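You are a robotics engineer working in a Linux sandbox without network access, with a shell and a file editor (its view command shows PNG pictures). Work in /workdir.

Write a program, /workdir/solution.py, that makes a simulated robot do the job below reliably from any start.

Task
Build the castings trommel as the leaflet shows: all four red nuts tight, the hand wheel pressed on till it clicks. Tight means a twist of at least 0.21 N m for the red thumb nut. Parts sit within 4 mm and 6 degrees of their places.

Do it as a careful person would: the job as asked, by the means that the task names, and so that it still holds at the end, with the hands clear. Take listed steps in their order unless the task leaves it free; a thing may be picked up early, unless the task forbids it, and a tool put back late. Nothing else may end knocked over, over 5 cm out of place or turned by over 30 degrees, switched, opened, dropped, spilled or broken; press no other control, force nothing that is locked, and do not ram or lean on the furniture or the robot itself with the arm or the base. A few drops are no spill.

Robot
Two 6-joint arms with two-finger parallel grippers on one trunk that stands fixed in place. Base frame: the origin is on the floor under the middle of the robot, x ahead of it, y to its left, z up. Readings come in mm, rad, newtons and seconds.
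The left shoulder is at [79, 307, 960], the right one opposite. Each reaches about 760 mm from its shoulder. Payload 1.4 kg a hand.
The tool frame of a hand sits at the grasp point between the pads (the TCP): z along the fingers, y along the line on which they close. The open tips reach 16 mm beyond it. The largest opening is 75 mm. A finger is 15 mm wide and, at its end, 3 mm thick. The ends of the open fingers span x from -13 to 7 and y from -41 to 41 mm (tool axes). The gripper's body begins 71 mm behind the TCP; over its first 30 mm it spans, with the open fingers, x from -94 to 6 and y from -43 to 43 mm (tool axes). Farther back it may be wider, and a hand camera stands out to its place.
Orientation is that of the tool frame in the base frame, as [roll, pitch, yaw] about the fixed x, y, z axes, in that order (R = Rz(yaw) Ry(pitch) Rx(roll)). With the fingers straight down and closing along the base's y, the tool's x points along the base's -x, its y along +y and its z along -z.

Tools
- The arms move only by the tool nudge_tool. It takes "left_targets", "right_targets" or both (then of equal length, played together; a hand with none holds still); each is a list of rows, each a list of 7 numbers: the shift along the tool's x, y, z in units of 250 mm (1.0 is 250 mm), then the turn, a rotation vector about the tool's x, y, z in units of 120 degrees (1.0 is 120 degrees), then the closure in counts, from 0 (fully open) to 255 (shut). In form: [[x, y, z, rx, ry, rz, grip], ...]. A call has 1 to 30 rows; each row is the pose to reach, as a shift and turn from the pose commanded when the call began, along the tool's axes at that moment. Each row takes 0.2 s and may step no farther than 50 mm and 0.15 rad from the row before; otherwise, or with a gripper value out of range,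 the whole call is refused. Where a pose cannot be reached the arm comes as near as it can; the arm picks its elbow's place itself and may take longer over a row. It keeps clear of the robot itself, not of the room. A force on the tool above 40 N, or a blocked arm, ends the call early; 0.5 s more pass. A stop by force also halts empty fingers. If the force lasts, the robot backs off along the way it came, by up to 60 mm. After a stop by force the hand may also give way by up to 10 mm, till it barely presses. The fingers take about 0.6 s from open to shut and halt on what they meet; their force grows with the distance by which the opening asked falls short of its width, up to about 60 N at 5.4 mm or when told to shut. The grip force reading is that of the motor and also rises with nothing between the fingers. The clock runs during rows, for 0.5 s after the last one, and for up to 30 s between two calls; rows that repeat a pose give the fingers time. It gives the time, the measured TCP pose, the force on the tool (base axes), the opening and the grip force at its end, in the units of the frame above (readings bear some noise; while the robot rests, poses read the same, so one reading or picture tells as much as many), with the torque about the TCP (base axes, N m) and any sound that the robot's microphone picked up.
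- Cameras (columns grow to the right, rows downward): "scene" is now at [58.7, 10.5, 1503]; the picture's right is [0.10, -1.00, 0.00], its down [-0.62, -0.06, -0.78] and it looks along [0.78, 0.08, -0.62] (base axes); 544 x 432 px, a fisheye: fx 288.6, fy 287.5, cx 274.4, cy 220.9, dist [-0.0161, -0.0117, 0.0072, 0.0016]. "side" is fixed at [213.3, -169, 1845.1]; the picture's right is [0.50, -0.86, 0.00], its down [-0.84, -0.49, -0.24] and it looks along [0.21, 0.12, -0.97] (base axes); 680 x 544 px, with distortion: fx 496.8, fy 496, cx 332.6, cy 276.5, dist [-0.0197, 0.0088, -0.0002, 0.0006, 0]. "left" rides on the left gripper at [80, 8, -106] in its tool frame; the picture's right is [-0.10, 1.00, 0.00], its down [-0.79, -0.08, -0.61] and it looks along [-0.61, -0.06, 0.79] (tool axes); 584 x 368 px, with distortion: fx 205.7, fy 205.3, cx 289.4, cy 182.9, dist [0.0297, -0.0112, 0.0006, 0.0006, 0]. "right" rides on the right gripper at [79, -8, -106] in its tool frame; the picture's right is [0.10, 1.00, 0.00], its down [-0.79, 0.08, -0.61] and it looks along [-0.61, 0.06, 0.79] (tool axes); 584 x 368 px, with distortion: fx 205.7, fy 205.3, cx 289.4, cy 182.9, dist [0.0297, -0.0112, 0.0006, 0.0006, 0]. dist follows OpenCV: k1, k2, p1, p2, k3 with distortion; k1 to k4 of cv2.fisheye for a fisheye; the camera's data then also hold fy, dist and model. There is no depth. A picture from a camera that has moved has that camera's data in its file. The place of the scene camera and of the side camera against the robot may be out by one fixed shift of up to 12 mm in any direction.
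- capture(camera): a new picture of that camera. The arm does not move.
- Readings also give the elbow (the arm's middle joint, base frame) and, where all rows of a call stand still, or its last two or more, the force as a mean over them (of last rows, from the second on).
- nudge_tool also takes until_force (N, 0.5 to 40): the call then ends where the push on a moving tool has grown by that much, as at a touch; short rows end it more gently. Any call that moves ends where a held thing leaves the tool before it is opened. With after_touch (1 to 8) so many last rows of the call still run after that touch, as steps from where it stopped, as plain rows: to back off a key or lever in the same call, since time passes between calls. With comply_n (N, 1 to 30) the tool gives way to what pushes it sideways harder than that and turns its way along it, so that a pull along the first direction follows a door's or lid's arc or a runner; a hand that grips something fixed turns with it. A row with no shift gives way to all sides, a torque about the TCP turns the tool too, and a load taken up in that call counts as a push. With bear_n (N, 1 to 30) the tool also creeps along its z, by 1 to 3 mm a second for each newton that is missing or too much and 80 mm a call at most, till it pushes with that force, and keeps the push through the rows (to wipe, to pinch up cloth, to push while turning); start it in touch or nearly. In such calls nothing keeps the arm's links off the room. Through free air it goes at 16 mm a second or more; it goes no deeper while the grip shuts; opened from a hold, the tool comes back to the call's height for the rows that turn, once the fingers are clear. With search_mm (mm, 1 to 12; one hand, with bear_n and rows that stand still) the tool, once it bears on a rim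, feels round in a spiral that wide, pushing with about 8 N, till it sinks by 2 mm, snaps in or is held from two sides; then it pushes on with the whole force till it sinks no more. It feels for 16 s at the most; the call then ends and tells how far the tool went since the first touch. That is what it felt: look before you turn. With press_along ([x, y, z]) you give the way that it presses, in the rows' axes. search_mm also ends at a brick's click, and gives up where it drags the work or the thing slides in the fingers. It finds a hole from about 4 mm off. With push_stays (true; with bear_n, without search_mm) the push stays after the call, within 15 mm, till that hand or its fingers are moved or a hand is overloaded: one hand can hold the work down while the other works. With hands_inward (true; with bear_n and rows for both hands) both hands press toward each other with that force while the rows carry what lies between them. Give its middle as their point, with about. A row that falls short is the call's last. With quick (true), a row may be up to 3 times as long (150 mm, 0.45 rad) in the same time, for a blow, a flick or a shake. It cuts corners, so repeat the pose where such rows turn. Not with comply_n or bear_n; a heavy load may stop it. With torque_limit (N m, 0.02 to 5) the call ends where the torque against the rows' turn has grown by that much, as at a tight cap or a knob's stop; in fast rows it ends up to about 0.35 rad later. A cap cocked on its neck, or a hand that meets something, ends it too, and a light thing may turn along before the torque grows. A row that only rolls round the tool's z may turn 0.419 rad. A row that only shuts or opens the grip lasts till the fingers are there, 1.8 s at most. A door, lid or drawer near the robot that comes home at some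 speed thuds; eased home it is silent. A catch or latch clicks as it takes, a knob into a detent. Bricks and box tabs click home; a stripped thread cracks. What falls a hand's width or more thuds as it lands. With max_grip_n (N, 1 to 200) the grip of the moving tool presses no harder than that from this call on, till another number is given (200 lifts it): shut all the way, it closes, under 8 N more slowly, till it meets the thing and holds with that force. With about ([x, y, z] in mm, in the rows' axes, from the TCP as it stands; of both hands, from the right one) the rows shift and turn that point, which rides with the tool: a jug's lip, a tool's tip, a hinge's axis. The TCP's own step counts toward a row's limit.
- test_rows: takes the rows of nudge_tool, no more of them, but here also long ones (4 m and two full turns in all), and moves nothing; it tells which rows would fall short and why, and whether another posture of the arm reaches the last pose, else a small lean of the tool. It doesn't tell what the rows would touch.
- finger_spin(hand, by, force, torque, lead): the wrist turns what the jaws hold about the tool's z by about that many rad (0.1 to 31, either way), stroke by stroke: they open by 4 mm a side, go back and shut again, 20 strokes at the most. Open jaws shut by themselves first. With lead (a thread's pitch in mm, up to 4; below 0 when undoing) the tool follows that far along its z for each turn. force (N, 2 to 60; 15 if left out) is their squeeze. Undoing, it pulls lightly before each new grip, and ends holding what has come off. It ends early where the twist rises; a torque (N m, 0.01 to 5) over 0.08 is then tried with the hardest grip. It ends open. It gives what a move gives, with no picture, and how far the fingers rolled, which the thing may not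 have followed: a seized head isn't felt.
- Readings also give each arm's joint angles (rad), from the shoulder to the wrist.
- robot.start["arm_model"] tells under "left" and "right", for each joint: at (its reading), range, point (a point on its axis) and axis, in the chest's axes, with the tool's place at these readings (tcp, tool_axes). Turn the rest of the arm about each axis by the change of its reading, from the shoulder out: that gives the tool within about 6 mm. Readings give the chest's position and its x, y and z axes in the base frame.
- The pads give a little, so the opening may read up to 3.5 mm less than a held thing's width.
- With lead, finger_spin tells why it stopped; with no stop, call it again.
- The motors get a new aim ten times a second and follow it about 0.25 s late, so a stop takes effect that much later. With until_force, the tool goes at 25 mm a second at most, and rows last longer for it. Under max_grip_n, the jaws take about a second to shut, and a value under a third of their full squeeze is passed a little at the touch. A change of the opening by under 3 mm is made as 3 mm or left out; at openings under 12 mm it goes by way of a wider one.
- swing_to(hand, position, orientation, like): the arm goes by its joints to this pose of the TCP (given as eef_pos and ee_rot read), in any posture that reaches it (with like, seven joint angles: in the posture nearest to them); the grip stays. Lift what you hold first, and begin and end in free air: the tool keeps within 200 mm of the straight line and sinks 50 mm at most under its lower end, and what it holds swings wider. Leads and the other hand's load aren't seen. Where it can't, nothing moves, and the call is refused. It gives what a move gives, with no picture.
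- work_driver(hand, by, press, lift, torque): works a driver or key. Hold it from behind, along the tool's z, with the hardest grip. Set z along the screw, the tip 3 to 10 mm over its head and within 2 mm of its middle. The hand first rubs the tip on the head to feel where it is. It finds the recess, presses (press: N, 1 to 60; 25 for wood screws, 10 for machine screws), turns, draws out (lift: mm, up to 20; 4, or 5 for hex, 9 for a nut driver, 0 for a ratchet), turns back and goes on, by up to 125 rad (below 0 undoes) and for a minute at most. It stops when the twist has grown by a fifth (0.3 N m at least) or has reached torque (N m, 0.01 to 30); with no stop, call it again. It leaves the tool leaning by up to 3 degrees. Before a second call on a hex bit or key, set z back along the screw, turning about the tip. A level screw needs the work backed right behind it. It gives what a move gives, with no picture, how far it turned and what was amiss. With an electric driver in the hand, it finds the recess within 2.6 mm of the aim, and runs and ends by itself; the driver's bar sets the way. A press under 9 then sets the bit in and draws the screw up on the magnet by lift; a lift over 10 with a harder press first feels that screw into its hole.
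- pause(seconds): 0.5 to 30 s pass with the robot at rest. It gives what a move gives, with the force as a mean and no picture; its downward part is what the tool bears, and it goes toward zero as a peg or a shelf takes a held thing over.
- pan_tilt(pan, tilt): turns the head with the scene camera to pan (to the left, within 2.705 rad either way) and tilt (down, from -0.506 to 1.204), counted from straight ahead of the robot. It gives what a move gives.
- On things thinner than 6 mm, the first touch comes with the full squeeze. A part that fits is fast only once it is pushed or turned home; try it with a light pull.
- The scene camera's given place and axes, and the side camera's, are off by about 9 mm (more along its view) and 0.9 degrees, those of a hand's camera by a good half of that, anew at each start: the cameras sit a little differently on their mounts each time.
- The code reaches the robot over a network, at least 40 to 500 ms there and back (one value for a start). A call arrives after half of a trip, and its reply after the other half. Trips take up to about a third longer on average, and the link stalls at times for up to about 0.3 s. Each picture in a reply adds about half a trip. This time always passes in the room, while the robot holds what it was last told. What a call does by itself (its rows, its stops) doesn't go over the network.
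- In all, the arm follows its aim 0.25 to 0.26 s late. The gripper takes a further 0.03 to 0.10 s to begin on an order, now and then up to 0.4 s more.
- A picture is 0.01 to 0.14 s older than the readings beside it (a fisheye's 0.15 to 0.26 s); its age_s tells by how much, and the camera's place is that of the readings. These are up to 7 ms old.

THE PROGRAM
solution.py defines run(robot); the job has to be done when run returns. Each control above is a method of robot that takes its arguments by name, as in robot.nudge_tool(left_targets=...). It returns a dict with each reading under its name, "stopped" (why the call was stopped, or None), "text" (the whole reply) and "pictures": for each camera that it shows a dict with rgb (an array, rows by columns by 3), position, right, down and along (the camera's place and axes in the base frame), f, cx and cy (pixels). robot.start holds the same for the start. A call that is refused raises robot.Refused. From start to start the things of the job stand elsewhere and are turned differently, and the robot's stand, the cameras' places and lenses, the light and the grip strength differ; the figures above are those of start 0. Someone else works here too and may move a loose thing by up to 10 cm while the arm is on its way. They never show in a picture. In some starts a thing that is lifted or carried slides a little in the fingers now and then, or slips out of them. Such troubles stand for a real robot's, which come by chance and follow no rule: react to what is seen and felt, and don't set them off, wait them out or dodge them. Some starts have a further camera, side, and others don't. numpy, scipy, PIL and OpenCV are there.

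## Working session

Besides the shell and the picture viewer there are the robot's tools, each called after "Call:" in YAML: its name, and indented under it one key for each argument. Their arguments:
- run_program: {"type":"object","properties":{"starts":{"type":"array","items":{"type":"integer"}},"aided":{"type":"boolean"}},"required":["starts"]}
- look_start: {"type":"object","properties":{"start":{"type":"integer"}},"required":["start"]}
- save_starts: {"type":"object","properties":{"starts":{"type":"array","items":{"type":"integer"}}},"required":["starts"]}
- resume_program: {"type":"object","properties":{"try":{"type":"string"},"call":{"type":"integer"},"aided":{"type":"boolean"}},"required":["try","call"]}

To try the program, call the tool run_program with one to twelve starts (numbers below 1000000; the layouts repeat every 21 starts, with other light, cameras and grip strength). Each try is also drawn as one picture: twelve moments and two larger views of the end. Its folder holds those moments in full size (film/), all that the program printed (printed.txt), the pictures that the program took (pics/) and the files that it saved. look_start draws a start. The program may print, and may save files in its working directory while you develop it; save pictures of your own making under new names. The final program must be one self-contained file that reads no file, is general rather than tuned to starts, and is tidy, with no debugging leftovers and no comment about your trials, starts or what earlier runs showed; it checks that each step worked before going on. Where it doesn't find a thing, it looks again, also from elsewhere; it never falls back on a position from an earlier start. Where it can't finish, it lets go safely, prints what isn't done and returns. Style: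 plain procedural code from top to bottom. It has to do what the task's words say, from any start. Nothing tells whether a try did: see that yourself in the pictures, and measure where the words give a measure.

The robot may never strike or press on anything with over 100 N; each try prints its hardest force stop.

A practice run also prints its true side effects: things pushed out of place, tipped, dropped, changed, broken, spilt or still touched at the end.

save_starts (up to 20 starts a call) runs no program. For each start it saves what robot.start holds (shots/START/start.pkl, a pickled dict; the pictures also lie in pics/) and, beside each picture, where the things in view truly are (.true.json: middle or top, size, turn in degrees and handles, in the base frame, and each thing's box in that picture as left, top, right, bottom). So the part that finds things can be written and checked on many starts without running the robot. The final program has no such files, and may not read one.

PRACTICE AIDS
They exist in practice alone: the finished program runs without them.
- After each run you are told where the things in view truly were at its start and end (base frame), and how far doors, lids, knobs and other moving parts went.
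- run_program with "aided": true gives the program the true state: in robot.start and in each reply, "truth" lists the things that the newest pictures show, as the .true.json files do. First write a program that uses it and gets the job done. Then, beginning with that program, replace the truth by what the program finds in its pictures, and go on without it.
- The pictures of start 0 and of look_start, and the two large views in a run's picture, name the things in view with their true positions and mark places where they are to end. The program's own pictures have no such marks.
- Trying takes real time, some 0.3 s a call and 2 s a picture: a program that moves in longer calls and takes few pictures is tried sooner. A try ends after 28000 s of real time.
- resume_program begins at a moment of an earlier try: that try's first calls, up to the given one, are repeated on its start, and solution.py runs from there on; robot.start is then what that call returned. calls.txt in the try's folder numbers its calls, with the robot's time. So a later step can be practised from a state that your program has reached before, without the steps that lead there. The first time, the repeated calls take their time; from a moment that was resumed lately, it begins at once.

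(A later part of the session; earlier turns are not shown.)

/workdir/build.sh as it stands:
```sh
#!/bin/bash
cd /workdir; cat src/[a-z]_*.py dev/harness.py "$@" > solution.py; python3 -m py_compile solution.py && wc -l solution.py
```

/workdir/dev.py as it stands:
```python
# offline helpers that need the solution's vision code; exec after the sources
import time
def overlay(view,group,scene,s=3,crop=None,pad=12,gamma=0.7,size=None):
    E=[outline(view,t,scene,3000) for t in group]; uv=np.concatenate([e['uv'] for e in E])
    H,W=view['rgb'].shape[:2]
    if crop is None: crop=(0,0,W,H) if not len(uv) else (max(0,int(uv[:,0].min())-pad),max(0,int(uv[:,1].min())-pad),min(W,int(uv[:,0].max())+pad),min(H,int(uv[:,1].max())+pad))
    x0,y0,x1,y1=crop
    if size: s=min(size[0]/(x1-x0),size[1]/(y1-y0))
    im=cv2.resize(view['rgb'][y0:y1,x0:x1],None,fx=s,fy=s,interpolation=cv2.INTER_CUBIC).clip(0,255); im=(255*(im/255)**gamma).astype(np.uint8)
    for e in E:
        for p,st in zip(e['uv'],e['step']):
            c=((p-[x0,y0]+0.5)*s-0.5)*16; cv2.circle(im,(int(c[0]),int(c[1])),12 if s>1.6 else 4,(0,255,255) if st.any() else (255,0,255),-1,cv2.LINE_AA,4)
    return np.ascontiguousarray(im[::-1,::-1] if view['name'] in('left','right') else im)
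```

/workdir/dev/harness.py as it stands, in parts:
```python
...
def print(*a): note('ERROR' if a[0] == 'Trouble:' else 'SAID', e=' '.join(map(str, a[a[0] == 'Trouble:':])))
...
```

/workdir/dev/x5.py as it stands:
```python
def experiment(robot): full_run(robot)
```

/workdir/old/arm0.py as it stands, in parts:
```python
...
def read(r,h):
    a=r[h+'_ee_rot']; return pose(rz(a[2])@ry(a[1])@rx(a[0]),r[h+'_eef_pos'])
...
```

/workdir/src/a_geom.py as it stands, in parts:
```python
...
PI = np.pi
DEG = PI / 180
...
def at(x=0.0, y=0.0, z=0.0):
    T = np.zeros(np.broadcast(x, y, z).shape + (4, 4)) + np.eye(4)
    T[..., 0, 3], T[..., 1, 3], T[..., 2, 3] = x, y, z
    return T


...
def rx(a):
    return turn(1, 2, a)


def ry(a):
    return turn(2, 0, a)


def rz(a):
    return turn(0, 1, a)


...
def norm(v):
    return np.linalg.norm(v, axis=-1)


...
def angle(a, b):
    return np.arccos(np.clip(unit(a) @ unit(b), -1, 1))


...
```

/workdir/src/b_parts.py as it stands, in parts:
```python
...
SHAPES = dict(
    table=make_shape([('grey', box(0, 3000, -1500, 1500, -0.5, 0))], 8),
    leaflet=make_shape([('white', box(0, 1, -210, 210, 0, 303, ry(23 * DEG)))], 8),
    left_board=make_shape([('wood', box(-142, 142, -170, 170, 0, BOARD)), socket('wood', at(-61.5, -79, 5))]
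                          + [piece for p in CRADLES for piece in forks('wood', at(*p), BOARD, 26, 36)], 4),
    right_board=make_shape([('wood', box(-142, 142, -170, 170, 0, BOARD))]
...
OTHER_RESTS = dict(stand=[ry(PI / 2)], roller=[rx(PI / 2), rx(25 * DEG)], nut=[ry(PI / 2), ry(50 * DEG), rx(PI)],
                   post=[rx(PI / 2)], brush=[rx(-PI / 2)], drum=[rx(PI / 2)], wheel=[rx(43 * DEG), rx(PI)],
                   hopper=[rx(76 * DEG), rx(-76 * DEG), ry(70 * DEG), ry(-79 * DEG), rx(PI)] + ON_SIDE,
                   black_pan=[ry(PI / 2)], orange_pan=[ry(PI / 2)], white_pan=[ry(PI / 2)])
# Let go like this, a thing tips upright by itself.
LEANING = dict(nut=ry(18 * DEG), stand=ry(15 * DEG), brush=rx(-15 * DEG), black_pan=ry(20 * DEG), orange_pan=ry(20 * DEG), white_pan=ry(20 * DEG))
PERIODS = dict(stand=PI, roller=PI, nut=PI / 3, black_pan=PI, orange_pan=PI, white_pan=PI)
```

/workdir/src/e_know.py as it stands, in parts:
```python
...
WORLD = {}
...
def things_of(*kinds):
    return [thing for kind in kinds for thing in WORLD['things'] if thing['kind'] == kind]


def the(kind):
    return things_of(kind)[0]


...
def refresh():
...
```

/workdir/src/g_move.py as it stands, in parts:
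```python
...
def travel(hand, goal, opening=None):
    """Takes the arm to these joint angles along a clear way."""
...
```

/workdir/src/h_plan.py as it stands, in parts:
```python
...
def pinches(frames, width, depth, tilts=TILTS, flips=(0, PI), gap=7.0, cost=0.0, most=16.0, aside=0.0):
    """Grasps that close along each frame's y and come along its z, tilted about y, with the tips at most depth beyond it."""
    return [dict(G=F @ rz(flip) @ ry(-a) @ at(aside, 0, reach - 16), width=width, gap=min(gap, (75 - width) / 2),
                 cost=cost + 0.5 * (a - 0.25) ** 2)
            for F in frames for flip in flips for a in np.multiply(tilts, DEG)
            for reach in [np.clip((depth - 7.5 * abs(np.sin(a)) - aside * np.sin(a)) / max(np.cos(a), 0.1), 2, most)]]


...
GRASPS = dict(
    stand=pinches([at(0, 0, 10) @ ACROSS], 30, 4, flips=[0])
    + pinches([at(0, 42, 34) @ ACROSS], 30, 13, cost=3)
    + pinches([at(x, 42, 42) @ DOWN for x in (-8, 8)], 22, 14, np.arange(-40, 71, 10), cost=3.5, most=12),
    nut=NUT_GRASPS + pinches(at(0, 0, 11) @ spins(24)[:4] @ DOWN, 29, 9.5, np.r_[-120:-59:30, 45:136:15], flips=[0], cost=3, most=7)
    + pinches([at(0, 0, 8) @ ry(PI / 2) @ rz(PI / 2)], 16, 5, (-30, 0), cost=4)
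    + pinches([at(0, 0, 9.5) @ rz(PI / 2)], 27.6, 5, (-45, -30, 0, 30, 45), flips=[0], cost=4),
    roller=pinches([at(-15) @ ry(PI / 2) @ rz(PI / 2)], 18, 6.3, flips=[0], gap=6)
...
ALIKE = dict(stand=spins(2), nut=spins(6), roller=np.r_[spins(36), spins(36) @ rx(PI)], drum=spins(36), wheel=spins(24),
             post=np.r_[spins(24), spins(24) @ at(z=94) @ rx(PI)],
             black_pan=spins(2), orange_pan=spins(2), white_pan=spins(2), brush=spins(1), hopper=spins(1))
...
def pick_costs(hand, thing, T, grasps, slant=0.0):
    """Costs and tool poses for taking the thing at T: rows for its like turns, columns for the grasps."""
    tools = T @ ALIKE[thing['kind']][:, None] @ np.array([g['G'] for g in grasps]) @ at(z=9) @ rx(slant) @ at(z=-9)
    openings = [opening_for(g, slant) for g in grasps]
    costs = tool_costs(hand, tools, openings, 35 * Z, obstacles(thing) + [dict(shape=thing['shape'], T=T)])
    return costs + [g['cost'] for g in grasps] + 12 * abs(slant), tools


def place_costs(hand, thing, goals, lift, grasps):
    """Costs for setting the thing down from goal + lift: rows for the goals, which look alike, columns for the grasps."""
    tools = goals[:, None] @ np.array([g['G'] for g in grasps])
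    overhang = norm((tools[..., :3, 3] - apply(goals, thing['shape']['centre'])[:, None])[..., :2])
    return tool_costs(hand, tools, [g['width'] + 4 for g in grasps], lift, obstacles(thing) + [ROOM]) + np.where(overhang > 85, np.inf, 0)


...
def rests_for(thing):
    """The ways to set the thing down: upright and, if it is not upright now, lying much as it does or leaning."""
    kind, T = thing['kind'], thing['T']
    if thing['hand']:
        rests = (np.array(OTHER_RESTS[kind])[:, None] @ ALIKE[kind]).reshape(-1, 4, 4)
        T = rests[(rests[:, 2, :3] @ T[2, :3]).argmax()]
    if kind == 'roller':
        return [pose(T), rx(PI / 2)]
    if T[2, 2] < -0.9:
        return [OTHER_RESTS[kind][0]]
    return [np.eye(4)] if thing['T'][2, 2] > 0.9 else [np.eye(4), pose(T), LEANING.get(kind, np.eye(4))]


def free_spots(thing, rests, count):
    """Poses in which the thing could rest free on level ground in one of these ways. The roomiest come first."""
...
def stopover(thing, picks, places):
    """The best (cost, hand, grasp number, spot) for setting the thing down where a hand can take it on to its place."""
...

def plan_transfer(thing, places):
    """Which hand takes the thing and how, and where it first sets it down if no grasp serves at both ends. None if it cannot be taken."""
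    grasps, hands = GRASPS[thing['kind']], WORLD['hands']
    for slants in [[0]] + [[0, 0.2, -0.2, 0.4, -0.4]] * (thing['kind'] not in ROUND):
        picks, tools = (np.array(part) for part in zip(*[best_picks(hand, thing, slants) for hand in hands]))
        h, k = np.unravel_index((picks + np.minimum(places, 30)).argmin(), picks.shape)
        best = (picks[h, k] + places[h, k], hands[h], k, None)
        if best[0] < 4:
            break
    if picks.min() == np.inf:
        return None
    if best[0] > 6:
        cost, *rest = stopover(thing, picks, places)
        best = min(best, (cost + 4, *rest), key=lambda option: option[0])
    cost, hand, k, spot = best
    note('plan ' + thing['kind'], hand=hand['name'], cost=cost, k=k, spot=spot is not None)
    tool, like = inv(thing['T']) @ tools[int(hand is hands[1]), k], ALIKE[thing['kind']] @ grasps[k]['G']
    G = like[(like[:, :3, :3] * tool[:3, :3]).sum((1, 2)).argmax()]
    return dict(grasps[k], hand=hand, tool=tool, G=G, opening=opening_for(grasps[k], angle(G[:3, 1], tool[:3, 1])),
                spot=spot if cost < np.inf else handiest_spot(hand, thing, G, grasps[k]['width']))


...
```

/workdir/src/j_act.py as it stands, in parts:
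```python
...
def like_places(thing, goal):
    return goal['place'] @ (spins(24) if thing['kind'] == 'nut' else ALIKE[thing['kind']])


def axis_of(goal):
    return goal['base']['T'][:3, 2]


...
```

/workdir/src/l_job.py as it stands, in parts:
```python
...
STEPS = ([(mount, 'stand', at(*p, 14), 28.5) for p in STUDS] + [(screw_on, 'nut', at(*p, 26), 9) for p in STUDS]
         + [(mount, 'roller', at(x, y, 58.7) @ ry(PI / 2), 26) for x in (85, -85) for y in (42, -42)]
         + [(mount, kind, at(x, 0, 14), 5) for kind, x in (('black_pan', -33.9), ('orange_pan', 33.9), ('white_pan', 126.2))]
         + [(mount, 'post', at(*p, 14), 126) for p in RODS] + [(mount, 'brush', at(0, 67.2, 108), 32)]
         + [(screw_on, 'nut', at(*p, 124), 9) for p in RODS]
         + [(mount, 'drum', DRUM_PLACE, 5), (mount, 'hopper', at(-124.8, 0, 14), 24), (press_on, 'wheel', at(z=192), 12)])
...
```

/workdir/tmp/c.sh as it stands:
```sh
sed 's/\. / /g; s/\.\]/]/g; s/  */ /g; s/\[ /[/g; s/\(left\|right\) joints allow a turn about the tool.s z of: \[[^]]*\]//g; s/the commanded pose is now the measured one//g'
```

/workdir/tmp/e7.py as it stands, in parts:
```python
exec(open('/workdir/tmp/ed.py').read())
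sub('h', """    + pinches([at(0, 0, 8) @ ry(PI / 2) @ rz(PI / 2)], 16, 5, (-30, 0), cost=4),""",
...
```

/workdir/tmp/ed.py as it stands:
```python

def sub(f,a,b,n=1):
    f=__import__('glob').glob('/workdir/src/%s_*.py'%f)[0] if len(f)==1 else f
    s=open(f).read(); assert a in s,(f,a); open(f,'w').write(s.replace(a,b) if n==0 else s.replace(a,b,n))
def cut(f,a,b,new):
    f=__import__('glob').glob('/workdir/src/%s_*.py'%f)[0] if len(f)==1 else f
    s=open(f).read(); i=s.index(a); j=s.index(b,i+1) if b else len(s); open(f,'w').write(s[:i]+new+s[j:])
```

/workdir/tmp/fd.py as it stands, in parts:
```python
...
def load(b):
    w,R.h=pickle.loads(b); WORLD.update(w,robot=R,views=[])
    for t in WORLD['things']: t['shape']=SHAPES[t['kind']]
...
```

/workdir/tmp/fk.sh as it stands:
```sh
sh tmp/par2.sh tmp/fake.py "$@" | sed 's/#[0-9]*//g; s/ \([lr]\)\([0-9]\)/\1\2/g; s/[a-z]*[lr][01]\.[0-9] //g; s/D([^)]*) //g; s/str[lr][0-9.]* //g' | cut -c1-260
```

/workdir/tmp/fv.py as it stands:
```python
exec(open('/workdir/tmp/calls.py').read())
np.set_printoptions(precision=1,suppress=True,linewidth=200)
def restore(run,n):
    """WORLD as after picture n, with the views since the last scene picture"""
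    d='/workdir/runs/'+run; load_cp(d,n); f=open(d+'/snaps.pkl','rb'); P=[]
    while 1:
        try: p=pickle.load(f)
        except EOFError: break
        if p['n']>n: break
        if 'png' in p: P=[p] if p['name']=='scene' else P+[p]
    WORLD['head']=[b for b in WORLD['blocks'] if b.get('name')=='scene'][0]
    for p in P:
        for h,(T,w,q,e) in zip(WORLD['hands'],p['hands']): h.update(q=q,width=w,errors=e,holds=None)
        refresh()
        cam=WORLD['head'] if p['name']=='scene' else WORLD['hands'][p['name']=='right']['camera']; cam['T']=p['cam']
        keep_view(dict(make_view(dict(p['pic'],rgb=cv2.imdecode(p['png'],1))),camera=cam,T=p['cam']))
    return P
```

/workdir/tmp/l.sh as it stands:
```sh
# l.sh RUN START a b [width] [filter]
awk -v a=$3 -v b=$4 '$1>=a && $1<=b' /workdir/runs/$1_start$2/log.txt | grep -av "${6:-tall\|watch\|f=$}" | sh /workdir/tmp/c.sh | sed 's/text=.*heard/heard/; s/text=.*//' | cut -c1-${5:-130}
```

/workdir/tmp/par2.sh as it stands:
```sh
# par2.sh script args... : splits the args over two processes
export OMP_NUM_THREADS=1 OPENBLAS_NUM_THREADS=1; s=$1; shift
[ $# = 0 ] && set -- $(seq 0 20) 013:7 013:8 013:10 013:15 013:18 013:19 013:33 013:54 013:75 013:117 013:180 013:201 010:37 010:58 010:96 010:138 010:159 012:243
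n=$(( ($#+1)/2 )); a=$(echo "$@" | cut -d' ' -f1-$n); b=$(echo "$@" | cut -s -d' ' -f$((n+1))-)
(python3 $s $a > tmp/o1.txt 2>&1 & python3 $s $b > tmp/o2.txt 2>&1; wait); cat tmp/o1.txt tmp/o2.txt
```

```bash
cd /workdir && export OMP_NUM_THREADS=1 OPENBLAS_NUM_THREADS=1 && cat load.py && cat > tmp/t9.py <<'EOF'
exec(open('/workdir/tmp/fv.py').read())
import sys
def note(tag,**k): print(tag,k)
S=pickle.load(open('/workdir/tmp/states3.pkl','rb')); w,_=pickle.loads(S[3]); WORLD.update(w,views=[])
for t in WORLD['things']: t['shape']=SHAPES[t['kind']]
refresh()
thing=[t for t in things_of('nut') if not t['on']][0]
_,kind,place,entry=STEPS[3]
goal=dict(base=the('bed'),place=place,entry=entry)
goals, lift = goal['base']['T'] @ at(z=1) @ like_places(thing, goal), axis_of(goal) * (goal['entry'] + 22)
places=np.array([place_costs(hand, thing, goals, lift, GRASPS['nut']).min(0) for hand in WORLD['hands']])
for p in places: print({k:round(float(c),1) for k,c in enumerate(p) if c<np.inf})
gs=GRASPS['nut']; hand=WORLD['hands'][1]
print([ (k,int(round(angle(g['G'][:3,2],-Z)/DEG))) for k,g in enumerate(gs)])
for rest in (ry(PI/2),rx(PI),ry(18*DEG),np.eye(4)):
    spot=free_spots(thing,[rest],3000); spot=spot[np.argmin(norm(spot[:60,:2,3]-[420,-300]))]; print(spot[:3,3])
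    for yaw in range(0,360,45):
        T=at(*spot[:3,3])@rz(yaw*DEG)@rest
        c=pick_costs(hand,thing,T,gs)[0].min(0); print(yaw,{k:round(float(c),1) for k,c in enumerate(c) if c<np.inf})
EOF
python3 tmp/t9.py
```

```text
import sys,os,glob; sys.path.insert(0,'/workdir')
from common import *
for _f in sorted(glob.glob('/workdir/src/[a-z]_*.py')): exec(compile(open(_f).read(),_f,'exec'))
exec(open('/workdir/dev.py').read())
cv2.setNumThreads(1)
NAMES={'trommel bed plate':'bed','roller stand':'stand','white brush post':'post','yellow roller':'roller','black catch pan':'black_pan','orange catch pan':'orange_pan','white catch pan':'white_pan','mesh brush':'brush','mesh drum':'drum','feed hopper':'hopper','red thumb nut':'nut'}
def reset():
    WORLD.clear(); WORLD.update(P=np.zeros((0,0)),blocks=[],things=[],hands=[],views=[],sweep=[],clicks=0)
def true_T(t):
    k=NAMES[t['name']]; return at(*t['centre'])@rz(t['yaw']*DEG)@(ry(PI/2) if k=='roller' else np.eye(4))@at(*-SHAPES[k]['centre'][:2],-(70 if k=='bed' else SHAPES[k]['centre'][2]))
_mv=make_view
def make_view(p,name=None):
    v=_mv(p); v['given']=v['T']; v['name']=name; return v
def note(*a,**k): pass
{0: 0.2, 1: 0.0, 2: 0.0, 3: 0.0, 4: 0.0, 5: 0.0, 6: 0.0, 7: 0.0, 8: 0.3, 9: 0.1, 10: 0.0, 11: 0.2, 12: 2.6, 13: 3.1, 17: 2.0, 27: 2.0, 37: 2.0, 47: 2.0}
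{1: 3.1, 5: 0.7, 6: 0.0, 7: 0.0, 8: 0.3, 9: 0.0, 10: 0.0, 11: 0.0, 12: 0.0, 13: 3.1, 17: 0.9, 27: 0.9, 37: 0.9, 47: 0.9}
[(0, 10), (1, 5), (2, 0), (3, 5), (4, 10), (5, 15), (6, 20), (7, 25), (8, 30), (9, 35), (10, 40), (11, 45), (12, 50), (13, 55), (14, 120), (15, 90), (16, 60), (17, 45), (18, 60), (19, 75), (20, 90), (21, 105), (22, 120), (23, 135), (24, 120), (25, 90), (26, 60), (27, 45), (28, 60), (29, 75), (30, 90), (31, 105), (32, 120), (33, 135), (34, 120), (35, 90), (36, 60), (37, 45), (38, 60), (39, 75), (40, 90), (41, 105), (42, 120), (43, 135), (44, 120), (45, 90), (46, 60), (47, 45), (48, 60), (49, 75), (50, 90), (51, 105), (52, 120), (53, 135), (54, 90), (55, 90), (56, 90), (57, 90), (58, 135), (59, 150), (60, 180), (61, 150), (62, 135)]
[ 342.3 -332.2  753.8]
0 {19: 4.1, 20: 4.4, 21: 4.8, 22: 7.8, 30: 5.0, 40: 5.3, 50: 5.0, 54: 4.3, 55: 4.0, 56: 5.4, 57: 4.0}
45 {14: 6.8, 20: 4.4, 21: 4.8, 22: 5.3, 23: 5.9, 30: 5.0, 35: 8.1, 40: 5.7, 54: 4.3, 55: 4.0}
90 {14: 6.3, 15: 5.1, 21: 4.8, 22: 6.0, 25: 5.8, 30: 5.0, 35: 6.3, 40: 6.0, 45: 5.8, 54: 6.9, 55: 4.0}
135 {14: 6.3, 15: 5.1, 16: 4.6, 25: 5.8, 35: 6.2, 45: 5.8, 54: 4.3, 55: 4.0, 56: 4.4}
180 {14: 7.0, 15: 5.1, 25: 6.0, 35: 6.2, 45: 5.8, 54: 5.7, 55: 4.4, 56: 4.3, 57: 4.0}
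225 {15: 5.1, 16: 4.1, 18: 3.7, 19: 5.1, 35: 6.4, 40: 6.5, 45: 5.8, 50: 7.3, 56: 4.3, 57: 4.0}
270 {15: 5.1, 16: 5.8, 18: 3.7, 19: 4.1, 20: 4.4, 21: 4.8, 22: 5.3, 30: 5.0, 35: 6.8, 40: 5.3, 45: 5.8, 50: 5.0, 56: 5.8, 57: 4.0}
315 {18: 4.2, 19: 4.1, 20: 4.4, 21: 4.8, 22: 5.3, 23: 6.3, 30: 5.0, 40: 5.3, 50: 5.0, 54: 4.4, 56: 4.3, 57: 4.0}
[ 433.8 -301.4  756. ]
0 {59: 5.1, 60: 4.7, 61: 4.7, 62: 5.4}
45 {59: 5.1, 60: 4.7, 61: 4.7, 62: 5.4}
90 {59: 5.1, 60: 4.7, 61: 4.7, 62: 5.4}
135 {59: 5.1, 60: 4.7, 61: 4.7, 62: 5.4}
180 {59: 5.1, 60: 4.7, 61: 4.7, 62: 5.4}
225 {59: 5.1, 60: 4.7, 61: 4.7, 62: 5.4}
270 {59: 5.1, 60: 4.7, 61: 4.7, 62: 5.4}
315 {59: 5.1, 60: 4.7, 61: 4.7, 62: 5.4}
[ 418.6 -320.2  742.7]
0 {0: 1.8, 1: 1.6, 2: 1.5, 3: 0.4, 4: 0.4, 5: 0.4, 6: 0.4, 7: 0.4, 8: 0.5, 9: 0.5, 10: 0.6, 11: 0.7, 12: 0.6, 13: 0.7, 17: 3.5, 27: 3.4, 28: 3.7, 37: 3.9, 38: 4.4, 47: 3.4}
45 {0: 0.4, 1: 0.5, 2: 0.8, 3: 1.1, 4: 0.4, 5: 0.4, 6: 0.4, 7: 0.4, 8: 0.5, 9: 0.5, 10: 0.6, 11: 0.7, 12: 0.6, 13: 0.7, 17: 3.5, 18: 3.7, 27: 3.4, 28: 3.7, 37: 3.9, 38: 4.4, 47: 3.4, 48: 3.7}
90 {0: 0.4, 1: 0.4, 2: 0.6, 3: 0.4, 4: 0.4, 5: 0.4, 6: 0.4, 7: 0.4, 8: 0.5, 9: 0.5, 10: 0.6, 11: 0.7, 12: 0.6, 13: 0.7, 17: 3.5, 18: 5.5, 27: 5.7, 37: 3.9, 38: 4.4, 47: 3.4, 48: 3.7}
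135 {0: 0.4, 1: 0.4, 2: 0.6, 3: 0.5, 4: 0.4, 5: 0.4, 6: 0.4, 7: 1.1, 8: 1.1, 9: 1.1, 10: 1.1, 11: 1.1, 12: 1.2}
180 {0: 0.4, 1: 0.4, 2: 0.6, 3: 0.5, 4: 0.4, 5: 0.4, 6: 0.4, 7: 0.4, 8: 0.5, 9: 0.5}
225 {0: 0.4, 1: 0.4, 2: 0.6, 3: 0.4, 4: 0.4, 5: 0.4, 6: 0.4, 7: 0.4, 8: 0.5, 9: 0.5, 10: 2.7}
270 {0: 0.4, 1: 0.4, 2: 0.6, 3: 0.4, 4: 0.4, 5: 0.4, 6: 0.4, 7: 0.4, 8: 0.5, 9: 0.5, 10: 0.6, 11: 0.7, 12: 0.6, 17: 3.5, 27: 3.4, 37: 3.9, 47: 4.6}
315 {0: 0.5, 1: 0.7, 2: 0.6, 3: 0.4, 4: 0.4, 5: 0.4, 6: 0.4, 7: 0.4, 8: 0.5, 9: 0.5, 10: 0.6, 11: 0.7, 12: 0.6, 17: 3.5, 27: 3.4, 37: 3.9, 47: 3.4}
[ 417.6 -330.8  740. ]
0 {0: 0.4, 1: 0.4, 2: 0.4, 3: 0.4, 4: 0.4, 5: 0.4, 6: 0.4, 7: 0.4, 8: 0.5, 9: 0.5, 10: 0.6, 11: 0.7, 12: 0.6, 17: 3.6, 27: 3.6, 37: 3.6, 47: 3.6}
45 {0: 0.4, 1: 0.4, 2: 0.4, 3: 0.4, 4: 0.4, 5: 0.4, 6: 0.4, 7: 0.4, 8: 0.5, 9: 0.5, 10: 0.6, 11: 0.7, 12: 0.6, 17: 3.6, 27: 3.6, 37: 3.6, 47: 3.6}
90 {0: 0.4, 1: 0.4, 2: 0.4, 3: 0.4, 4: 0.4, 5: 0.4, 6: 0.4, 7: 0.4, 8: 0.5, 9: 0.5, 10: 0.6, 11: 0.7, 12: 0.6, 17: 3.6, 27: 3.6, 37: 3.6, 47: 3.6}
135 {0: 0.4, 1: 0.4, 2: 0.4, 3: 0.4, 4: 0.4, 5: 0.4, 6: 0.4, 7: 0.4, 8: 0.5, 9: 0.5, 10: 0.6, 11: 0.7, 12: 0.6, 17: 3.6, 27: 3.6, 37: 3.6, 47: 3.6}
180 {0: 0.4, 1: 0.4, 2: 0.4, 3: 0.4, 4: 0.4, 5: 0.4, 6: 0.4, 7: 0.4, 8: 0.5, 9: 0.5, 10: 0.6, 11: 0.7, 12: 0.6, 17: 3.6, 27: 3.6, 37: 3.6, 47: 3.6}
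225 {0: 0.4, 1: 0.4, 2: 0.4, 3: 0.4, 4: 0.4, 5: 0.4, 6: 0.4, 7: 0.4, 8: 0.5, 9: 0.5, 10: 0.6, 11: 0.7, 12: 0.6, 17: 3.6, 27: 3.6, 37: 3.6, 47: 3.6}
270 {0: 0.4, 1: 0.4, 2: 0.4, 3: 0.4, 4: 0.4, 5: 0.4, 6: 0.4, 7: 0.4, 8: 0.5, 9: 0.5, 10: 0.6, 11: 0.7, 12: 0.6, 17: 3.6, 27: 3.6, 37: 3.6, 47: 3.6}
315 {0: 0.4, 1: 0.4, 2: 0.4, 3: 0.4, 4: 0.4, 5: 0.4, 6: 0.4, 7: 0.4, 8: 0.5, 9: 0.5, 10: 0.6, 11: 0.7, 12: 0.6, 17: 3.6, 27: 3.6, 37: 3.6, 47: 3.6}
```

```bash
cd /workdir && export OMP_NUM_THREADS=1 OPENBLAS_NUM_THREADS=1 && cat > tmp/e8.py <<'EOF'
exec(open('/workdir/tmp/ed.py').read())
sub('h', "pinches([at(0, 0, 9.5) @ rz(PI / 2)], 27.6, 5, (-45, -30, 0, 30, 45), flips=[0], cost=4),", "pinches([at(0, 0, 9.5)], 29, 4.5, (-45, 0, 45), flips=[0], cost=4),")
sub('b', "LEANING = dict(nut=ry(18 * DEG),", "LEANING = dict(nut=ry(30 * DEG),")
sub('h', """    if best[0] > 6:
        cost, *rest = stopover(thing, picks, places)
        best = min(best, (cost + 4, *rest), key=lambda option: option[0])
""", """    for bound, onward in ((6, places), (100, righting_costs(thing, places))):
        if best[0] > bound:
            cost, *rest = stopover(thing, picks, onward)
            best = min(best, (cost + 4, *rest), key=lambda option: option[0])
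""")
sub('h', """def plan_transfer(""", '''def righting_costs(thing, places):
    """No cost for the grasps that cannot take a fallen thing to its place but can stand it up, endless ones for the rest."""
    kind = thing['kind']
    tools = LEANING.get(kind, np.eye(4)) @ ALIKE[kind][:, None] @ np.array([grasp['G'] for grasp in GRASPS[kind]])
    return np.where((tools[..., 2, 2].min(0) < -0.65) & (places == np.inf) & (thing['T'][2, 2] < 0.9), 0, np.inf)


def plan_transfer(''')
EOF
python3 tmp/e8.py && ./build.sh dev/x5.py && time python3 tmp/fd.py 15:nut 1:nut 2:nut 3:nut 4:nut 5:nut 2>&1 | tail -20
```

```text
2370 solution.py
15 nut0:r20*l13*l0 nut1:l3 nut2:E(no hand can ta)E(no hand can ta) FAIL@383,-149 nut1:r1
1 nut0:r14*r0 nut1:rinf(pos)r5 nut2:rinfrinfrinfrinfrinfE(the nut could )rinfrinfrinfrinfrinfE(the nut could ) FAIL@401,-214 nut1:r6
2 nut0:r16*r13*r0 nut1:r0 nut2:rinfrinfrinfrinfrinfE(the nut could )rinfrinfrinfrinfrinfE(the nut could ) FAIL@478,-159 nut1:r1
3 nut0:r18*r12*r0 nut1:r7 nut2:rinf(pos)rinfrinfrinfrinfE(the nut could )rinfrinfrinfrinfrinfE(the nut could ) FAIL@515,-4 nut1:r1
4 nut0:r14*r1 nut1:r1 nut2:rinfrinfrinfrinfrinfE(the nut could )rinfrinfrinfrinfrinfE(the nut could ) FAIL@365,-188 nut1:r0
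5 nut0:l12*l0 nut1:l17*l1 nut2:rinfrinfrinfrinfrinfE(the nut could )rinfrinfrinfrinfrinfE(the nut could ) FAIL@375,-71 nut1:r1
real	2m41.111s
user	2m39.704s
sys	0m1.087s
```

```bash
cd /workdir && export OMP_NUM_THREADS=1 OPENBLAS_NUM_THREADS=1 && sed -i 's/for rest in (ry(PI\/2),rx(PI),ry(18\*DEG),np.eye(4))/for rest in (ry(PI\/2),ry(105*DEG),rx(PI))/' tmp/t9.py && python3 tmp/t9.py | cut -c1-220 | sed 's/ [1-4][0-9]: [0-9.]*,//g'
```

```text
{0: 0.2, 1: 0.0, 2: 0.0, 3: 0.0, 4: 0.0, 5: 0.0, 6: 0.0, 7: 0.0, 8: 0.3, 9: 0.1, 47: 2.0}
{1: 3.1, 5: 0.7, 6: 0.0, 7: 0.0, 8: 0.3, 9: 0.0, 47: 0.9}
[(0, 10), (1, 5), (2, 0), (3, 5), (4, 10), (5, 15), (6, 20), (7, 25), (8, 30), (9, 35), (10, 40), (11, 45), (12, 50), (13, 55), (14, 120), (15, 90), (16, 60), (17, 45), (18, 60), (19, 75), (20, 90), (21, 105), (22, 120),
[ 342.3 -332.2  753.8]
0 {19: 4.1, 50: 5.0, 54: 4.3, 55: 4.0, 56: 5.4, 57: 4.0}
45 {14: 6.8, 54: 4.3, 55: 4.0, 58: 4.8}
90 {14: 6.3, 54: 6.9, 55: 4.0}
135 {14: 6.3, 54: 4.3, 55: 4.0, 56: 4.4}
180 {14: 7.0, 54: 5.7, 55: 4.4, 56: 4.3, 57: 4.0}
225 {15: 5.1, 50: 7.3, 56: 4.3, 57: 4.0}
270 {15: 5.1, 50: 5.0, 56: 5.8, 57: 4.0}
315 {18: 4.2, 50: 5.0, 54: 4.4, 56: 4.3, 57: 4.0, 58: 5.0}
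[ 426.9 -305.   757.1]
0 {22: 5.3, 52: 6.0, 54: 5.1, 55: 4.1, 56: 5.4, 57: 4.4, 58: 4.8}
45 {21: 5.4, 54: 4.3, 55: 4.1, 58: 4.8}
90 {14: 6.2, 52: 6.0, 54: 4.4, 55: 4.4, 58: 4.8, 60: 4.3}
135 {15: 5.3, 54: 4.3, 55: 4.1}
180 {15: 5.1, 54: 4.5, 56: 4.3, 57: 4.0}
225 {15: 5.1, 56: 4.3, 57: 4.0}
270 {14: 6.3, 51: 5.0, 52: 6.0, 56: 4.3, 57: 4.0, 58: 4.8}
315 {20: 4.5, 51: 5.0, 52: 6.0, 56: 4.3, 57: 4.0, 58: 4.8}
[ 416.2 -321.   756. ]
0 {59: 4.6, 60: 5.4}
45 {59: 4.6, 60: 5.4}
90 {59: 4.6, 60: 5.4}
135 {59: 4.6, 60: 5.4}
180 {59: 4.6, 60: 5.4}
225 {59: 4.6, 60: 5.4}
270 {59: 4.6, 60: 5.4}
315 {59: 4.6, 60: 5.4}
```

```bash
cd /workdir && export OMP_NUM_THREADS=1 OPENBLAS_NUM_THREADS=1 && cat > tmp/e9.py <<'EOF'
exec(open('/workdir/tmp/ed.py').read())
sub('h', "29, 4.5, (-45, 0, 45), flips=[0], cost=4),", "29, 4.5, (-35, -25, 0, 45), flips=[0], cost=4),")
sub('h', "        return [OTHER_RESTS[kind][0]]", "        return [ry(110 * DEG)]")
sub('h', '''    """The ways to set the thing down: upright and, if it is not upright now, lying much as it does or leaning."""''', '''    """The ways to set the thing down: upright and, if it has fallen, lying much as it does or leaning. Upside down it first goes on its side."""''')
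EOF
python3 tmp/e9.py && ./build.sh dev/x5.py && time python3 tmp/fd.py 15:nut 1:nut 2:nut 3:nut 4:nut 5:nut 2>&1 | tail -20
```

```text
2370 solution.py
15 nut0:r20*l13*l0 nut1:l3 nut2:linflinflinflinflinfE(the nut could )linfl18*l13*l0 nut1:r1
1 nut0:r14*r0 nut1:rinf(pos)r5 nut2:r19*l14*l0 nut1:r6
2 nut0:r16*r13*r0 nut1:r0 nut2:r19*r16*r16*r17*r13*E(the nut could )r0 nut1:r1
3 nut0:r18*r12*r0 nut1:r7 nut2:rinf(pos)r19*r14*r0 nut1:r1
4 nut0:r14*r1 nut1:r1 nut2:r18*r13*r0 nut1:r0
5 nut0:l12*l0 nut1:l17*l1 nut2:r18*r13*r0 nut1:r1
real	1m55.734s
user	1m54.403s
sys	0m0.812s
```

```bash
cd /workdir && sh tmp/l.sh 016 1112 535 565 150; echo; sh tmp/l.sh 016 1107 545 575 170; echo; sh tmp/l.sh 016 1111 105 120 170
```

```text
 535 1280 nut height first h=1.24 seen=True
 535 1280 nut height h=1.24
 535 1280 .pic c=left f=bed:0.69(0.4) nut:0.70(2.2)
 535 1280 == nut True real=2343 cpu=99
 536 1280 plan nut hand=right cost=0.53 k=9 spot=False
 539 1288 .pic c=right f=right:0.69(2.0) nut:0.72(1.3)
 540 1291 hang by=[-1.3 3.1 -1.8] turn=0.83
 541 1294 at grasp miss=[-1.9 -1.8 -0.7]
 542 1295 shut width=28.80 due=27.60
 543 1297 lifted short=-4.29
 543 1297 route short=1.00 top=951.04
 545 1301 .pic c=right f=bed:0.75(1.4) nut:0.78(1.1)
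 546 1304 hang by=[-0 -1 -0.2] turn=0.63
 547 1304 .pic c=right f=bed:0.70(1.5)
 549 1308 look on s=[70.7 70.8]
 549 1308 hover off=[1.2 2.4 4.1] attempt=0
 549 1308 .pic c=left f=bed:0.64(2.3) nut:0.72(3.1)
 550 1312 peck off=[0.8 0.6 -0.8]
 551 1318 rub off=[4.5 -2 -0.6]
 552 1321 hang by=[1.2 -0.8 -0.1] turn=0.47
 553 1321 ERROR e=no clear way for the left arm
 553 1321 .pic c=right f=bed:0.72(0.8)
 555 1327 route short=1.00 top=940.22
 557 1332 .pic c=right f=right:0.57(0.8) bed:0.74(0.2) nut:0.77(0.5)
 561 1340 .pic c=right f=right:0.60(0.5) bed:0.64(1.3) nut:0.76(1.1)
 563 1343 .pic c=scene f=bed:0.47(1.9) left_:0.47(1.5) right:0.54(2.6)
 564 1343 plan nut hand=right cost=0.53 k=9 spot=False

 545 1234 shut width=63.80 due=63.40
 546 1235 lifted short=2.90
 546 1235 route short=-0.66 top=946.37
 548 1239 route short=1.00 top=940.53
 548 1239 .pic c=right f=bed:0.75(0.6) brush:0.49(0.2)
 550 1242 .pic c=right f=bed:0.49(1.1) brush:0.45(0.3)
 551 1245 hang by=[-3.3 2.2 -10.5] turn=0.82
 552 1245 hover off=[-1.6 -3.4 -4.2] attempt=0
 552 1245 .pic c=right f=bed:0.62(0.4)
 553 1249 peck off=[1 -2.1 -7 ]
 554 1250 down off=[1.7 0.4 17.4]
 555 1255 shaken off=[0.7 0.6 17.1]
 556 1259 shaken off=[-0.2 1.2 17.1]
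 557 1264 shaken off=[-0.9 1.3 15.5]
 560 1268 misfit brush found=True shift=[-3 -3.2 7.1] turn=0.48
 560 1268 .pic c=right f=bed:0.30(0.6) brush:0.42(10.2)
 562 1273 misfit brush found=True shift=[-4.5 -1.7 8.5] turn=8.80
 562 1273 .pic c=right f=bed:0.60(2.8) brush:0.38(2.7)
 564 1280 .pic c=right f=bed:0.41(0.9) brush:0.30(5.8)
 567 1288 misfit brush found=True shift=[-1.4 -1.1 6.7] turn=7.98
 567 1288 ERROR e=the brush does not sit in its place
 567 1288 .pic c=left f=bed:0.39(3.2) brush:0.35(3.9)
 573 1298 .pic c=scene f=bed:0.50(1.5) left_:0.44(8.6) right:0.48(5.9)
 574 1298 plan brush hand=right cost=0.18 k=17 spot=False

 105 246 hang by=[3.9 -1.8 0.3] turn=1.00
 106 248 at grasp miss=[-0.5 -1 1.1]
 107 250 shut width=28.90 due=30
 108 252 lifted short=-3.38
 108 252 route short=1.00 top=980.00
 110 258 .pic c=left f=bed:0.58(1.3) stand:0.68(1.0)
 111 261 hang by=[-2.7 3.1 1.1] turn=0.78
 112 261 hover off=[-2.9 -2.7 6.8] attempt=0
 112 261 .pic c=left f=bed:0.59(0.8)
 113 265 peck off=[-0.8 -2.6 -8.8]
 114 267 down off=[-2 -1.4 4.8]
 115 270 !! nudge_tool stopped=stopped in row 12 (left hand): the force on the tool passed its limit at 40 N (the readings are from after the stop);  
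 116 271 shaken off=[-0.3 1 3.2]
 117 275 shaken off=[-0.9 -0.3 1.7]
 120 279 misfit stand found=True shift=[0.4 -0.4 0.9] turn=0.25
 120 279 .pic c=left f=bed:0.56(1.0) stand:0.65(1.8)
 120 279 == stand True real=522 cpu=62
```

```bash
cd /workdir && cat src/i_look.py
```

```text
# ---------------------------------------------------------------- looking

KIT = ['drum', 'orange_pan', 'black_pan', 'wheel', 'brush'] + ['roller'] * 4 + ['nut'] * 4 + ['post'] * 2 + ['white_pan', 'hopper', 'stand', 'stand']
NUDGED = spread(2, 2, 1, 2, 2, 3)


def snapshot(camera):
    return dict(make_view(call('capture', camera=camera['name'])['pictures'][camera['name']]), camera=camera, T=camera['T'])


def look(camera, target=None):
    """Takes a picture and learns how the camera sits from the fingers and the landmarks, or the one by the target. Returns the view."""
    view, hand = snapshot(camera), camera['hand']
    if hand and not hand['holds'] and hand['width'] > 30 and hand['looks'] < 7:
        measure(view, hand['parts'][:2], 0.5, rough=3)
        hand['looks'] += 1
    marks = [thing for thing in things_of(*LANDMARKS) if in_picture(view, pixels(view, apply(thing['T'], skin_of(thing)))).mean() > 0.15
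             and thing['found'] and not (hand and norm(centre_of(thing) - camera['T'][:3, 3]) > 560)]
    if marks and min(np.trace(doubt(thing, camera)[:3, :3]) for thing in marks) > 4 ** 2:
        measure(view, marks, 0.25, rough=8)
    if target and ground_under(centre_of(target)) > TABLE + BOARD:
        marks = things_of('bed')
    for thing in marks[::-1]:
        measure(view, [thing], 0.3, rough=1.5 if thing['kind'] == 'bed' else 3)
    return view


def look_from_above(hand, bearing, reach, tilt=0.0, roll=0.0):
    q = plain_joints(hand, at(*hand['shoulder']) @ rz(bearing) @ at(reach, 0, 45) @ ry(PI - tilt) @ rz(roll))
    travel(hand, np.clip(q, LOWEST + 0.05, HIGHEST - 0.05), 75.0)
    keep_view(look(hand['camera']))


def survey(hand):
    """Looks at the bed and at the hand's own side of the table from several places."""
    side, to_bed = hand['side'], the('bed')['T'][:3, 3] - hand['shoulder']
    park(other_hand(hand))
    for place in ((np.arctan2(to_bed[1], to_bed[0]), 350), (0, 450, 0.26, 0.5 * side), (0.55 * side, 380, 0.1, -0.4 * side), (0.15 * side, 250)):
        look_from_above(hand, *place)


def fresh_clues():
    for view in WORLD['views']:
        view['T'] = the('bed')['T'] @ view['from_bed'] if view['camera']['hand'] else view['camera']['T']
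    return [clues(view) for view in WORLD['views']]


def find_in_holder(thing):
    """Looks for a roller in the cradles, or a post on the pegs."""
    holders = dict(roller=[the('left_board')['T'] @ at(*p, 29) @ ry(PI / 2) for p in CRADLES],
                   post=[the('right_board')['T'] @ at(*p, BOARD) for p in POST_PEGS])
    for T in holders.get(thing['kind'], []):
        if all(norm(other['T'][:3, 3] - T[:3, 3]) > 15 for other in known()):
            T, C, fit = examine(thing['shape'], T, spread(2, 2, 1, 2, 2, 2), WORLD['views'])
            if fit > 0.28:
                suppose(thing, T, C + spread(1, 1, 1, 1, 1, 1), the('bed'))
                return True
    return False


def wake_up(robot):
    """Starts with nothing known, lifts the arms out of the way and turns the head to the table."""
    WORLD.update(robot=robot, P=np.zeros((0, 0)), blocks=[], things=[], hands=[], views=[], sweep=[], clicks=0)
    add_hands(robot.start)
    for kind in ['table', 'leaflet', *LANDMARKS] + KIT:
        add_thing(kind)
    for hand in WORLD['hands']:
        follow(hand, spaced(hand, [hand['q'], np.r_[hand['q'][0], PARKED[1:]], PARKED * [hand['side'], 1, 1, 1, 1, 1]], 40))
    call('pan_tilt', pan=0.1, tilt=1.05)
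    call('pause', seconds=0.5)
    WORLD['head'] = add_camera('scene', make_view(call('capture', camera='scene')['pictures']['scene'])['T'], spread(7, 7, 10, 0.6, 0.6, 0.6))


def head_view():
    """Takes the arms out of the way and begins the kept views anew with one from the head."""
    for hand in WORLD['hands']:
        park(hand)
    WORLD['views'] = []
    keep_view(snapshot(WORLD['head']))
    return WORLD['views'][0]


def find_landmarks():
    """Finds the table, the bed, the boards and the leaflet from the head, and makes sure of them with the hands' cameras."""
    view, bed = head_view(), the('bed')
    for thing in WORLD['things']:
        thing['found'] = False
    find_table(view)
    measure(view, things_of('table'), 0.05, rough=8)
    seen = [clues(view)]
    if not (find(bed, seen, (table_front() + 250, 50, 0), (200, 400, PI), 0.1) or find(bed, seen, (500, 50, 0), (300, 600, PI), 0.06)):
        raise RuntimeError('the bed was not found')
    find_boards(seen)
    find(the('leaflet'), seen, (table_front() + 420, bed['T'][1, 3], 0), (120, 300, 0.3), 0.07)
    for thing in WORLD['things']:
        thing['found'] |= bool(thing['on'])
        if thing['found'] and thing['kind'] in LANDMARKS:
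            measure(view, [thing], 0.25, rough=2)
    for least in (0.33, 0.28, 0.2):
        for hand in WORLD['hands'][::-1]:
            survey(hand)
        all_clues = fresh_clues()
        tell_ends_apart()
        for board in things_of(*BOARDS):
            note('board', fit=100 * fit_at(board, board['T']))
            board['found'] = board['found'] and fit_at(board, board['T']) > least
        if all(board['found'] for board in things_of(*BOARDS)):
            return all_clues
        find_boards(fresh_clues())
    raise RuntimeError('the two boards were not found')


def search(thing, all_clues, reaches, least=0.16):
    """Searches ever farther round the place where the thing was last seen, or round its board. Tells whether it was found."""
    board = the('left_board' if thing['kind'] in ('drum', 'hopper', 'stand', 'roller') else 'right_board')
    if not thing['T'][:3, 3].any():
        thing['T'] = thing['local'] = at(40) @ board['T']
        reaches = reaches[-1:]
    return find_in_holder(thing) or any(find(thing, all_clues, centre_of(thing) * [1, 1, 0], (reach, reach, PI), least) for reach in reaches)


def take_stock():
    """Finds the bed and all the parts."""
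    all_clues = find_landmarks()
    for thing in things_of(*dict.fromkeys(KIT)):
        if not thing['found']:
            search(thing, all_clues, (55, 280))


def find_again(thing):
    """Searches new pictures for a thing that is not where it was: from above its last place, then from all round."""
    thing['found'], last = False, centre_of(thing)
    near, far = sorted(WORLD['hands'], key=lambda hand: norm(last - hand['shoulder']))
    x, y, _ = last - near['shoulder']
    measure(head_view(), things_of('bed'), 0.25, rough=2)
    for roll in RANDOM.uniform((-0.8, 0.2), (-0.2, 0.8)):
        look_from_above(near, np.arctan2(y, x), np.clip(np.hypot(x, y) - 70, 230, 450), np.hypot(x, y) / 2500, roll)
    for hand, reaches, least in ((None, [115], 0.18), (near, [115, 300], 0.16), (far, [115, 300, 600], 0.12)):
        if hand:
            survey(hand)
        if search(thing, fresh_clues(), reaches, least):
            return
    raise RuntimeError('the ' + thing['kind'] + ' was not found')


def onlooker(hand, point, axis, unlike):
    """Takes a free hand to where its camera sees this point, from another side of the axis than unlike. Tells whether there is such a place."""
    other, count = other_hand(hand), 2500
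    bearing, tilt, roll, u, v, distance = RANDOM.uniform((-PI, 0, -PI, -0.7, -0.65, 150), (PI, 1.5, PI, 0.7, -0.2, 330), (count, 6)).T
    tools = rz(bearing) @ ry(PI - tilt) @ rz(roll)
    sights = ((tools @ hand['camera']['local'])[:, :3, :3] @ unit(np.c_[u, v, np.ones(count)])[..., None])[..., 0]
    eyes = point - distance[:, None] * sights
    q = joints_for(hand, shifted(tools, eyes - (tools @ hand['camera']['local'])[:, :3, 3]))
    alike = unit(np.cross(sights, axis)) @ unit(np.cross(point - unlike['T'][:3, 3], axis))
    costs = distance / 100 + 1.5 * alike ** 2 + 3 * (sights @ axis + 0.45 * axis[2]) ** 2 + np.where(joint_room(q) > 0.1, 0, np.inf)
    balls, things = balls_of(other, other['q'][None], other['width'])[0], known() + [ROOM]
    screens = [thing for thing in obstacles() if norm(centre_of(thing) - point) > 10]
    for k in np.argsort(costs)[:min(150, np.isfinite(costs).sum())]:
        line = eyes[k] + np.arange(0, distance[k] - 25, 5)[:, None] * sights[k]
        if (gaps(line, 0.0, screens).min() > 6 and (norm(line[:, None] - balls) - RADII).min() > 6
                and clearance(hand, q[k][None], 50.0, things)[0] > 28):
            travel(hand, q[k], 50.0)
            return True
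    return False


def sight(hand, thing, loose=NUDGED):
    """Measures a thing that is not held with the hand's camera. Tells whether it is there."""
    thing['found'] = True
    there = measure(look(hand['camera'], thing), [thing], 0.33, loose)['good']
    thing['found'] = there or bool(thing['on']) or thing['kind'] in LANDMARKS
    return there


def inspect(thing):
    """Takes a close look at a thing from a new side. Tells whether it is there."""
    for hand in sorted(WORLD['hands'], key=lambda hand: norm(hand['T'][:3, 3] - centre_of(thing))):
        thing['found'] = True
        park(other_hand(hand))
        if onlooker(hand, centre_of(thing), Z, hand['camera']) and sight(hand, thing, 2 * NUDGED):
            return True
    thing['found'] = bool(thing['on'])
    return False


def mind_tall_things():
    """Checks from the head that the tall loose things, which an arm could knock over, still stand where they did."""
    tall = [thing for thing in things_of('drum', 'hopper') if not thing['on']]
    view = tall and snapshot(WORLD['head'])
    balls = np.concatenate([balls_of(hand, hand['q'][None], hand['width']) for hand in WORLD['hands']])
    for thing in tall:
        centre = centre_of(thing)
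        hidden = (norm(np.cross(balls - centre, unit(view['T'][:3, 3] - centre))) - RADII).min() < 25
        score = match(view, [thing], known(), centre, doubt(thing, WORLD['head']) + NUDGED, 1, 200)['score']
        note('tall', kind=thing['kind'], hidden=hidden, score=score)
        if not thing['found'] or (score < 0.28 and not hidden and is_tall(thing)):
            find_again(thing)


def mind_landmarks():
    """Checks from the head that the bed and the boards lie where they did, and takes stock anew if not."""
    view = head_view()
    if not all(thing['found'] and measure(view, [thing], 0.25, rough=3)['good'] for thing in things_of(*LANDMARKS)):
        take_stock()
```

```bash
cd /workdir && export OMP_NUM_THREADS=1 OPENBLAS_NUM_THREADS=1 && cat > tmp/e10.py <<'EOF'
exec(open('/workdir/tmp/ed.py').read())
sub('i', """            travel(hand, q[k], 50.0)
            return True
    return False
""", """            try:
                travel(hand, q[k], 50.0)
            except RuntimeError:
                break
            return True
    return False
""")
sub('i', "Tells whether there is such a place.", "Tells whether it got there.")
EOF
python3 tmp/e10.py && ./build.sh dev/x5.py && time sh tmp/fk.sh 1 3 6 8 10 15
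```

```text
2373 solution.py
1 cpu 21 sim 1579 sta linf brur4.7 hopl5.5* 
3 cpu 19 sim 1529 brur2.5 drul8.1* drur4.0 
6 cpu 21 sim 1616 sta linf nut rinf brur3.0 hopl7.8* 
8 cpu 24 sim 1643 sta linf nutr5.2* brur2.0 drul2.3 
10 cpu 25 sim 1632 nut rinf stal12.5* 
15 cpu 27 sim 1634 sta linf brur2.0 nutl8.5 drul4.6* 
real	1m16.780s
user	2m17.303s
sys	0m1.282s
```

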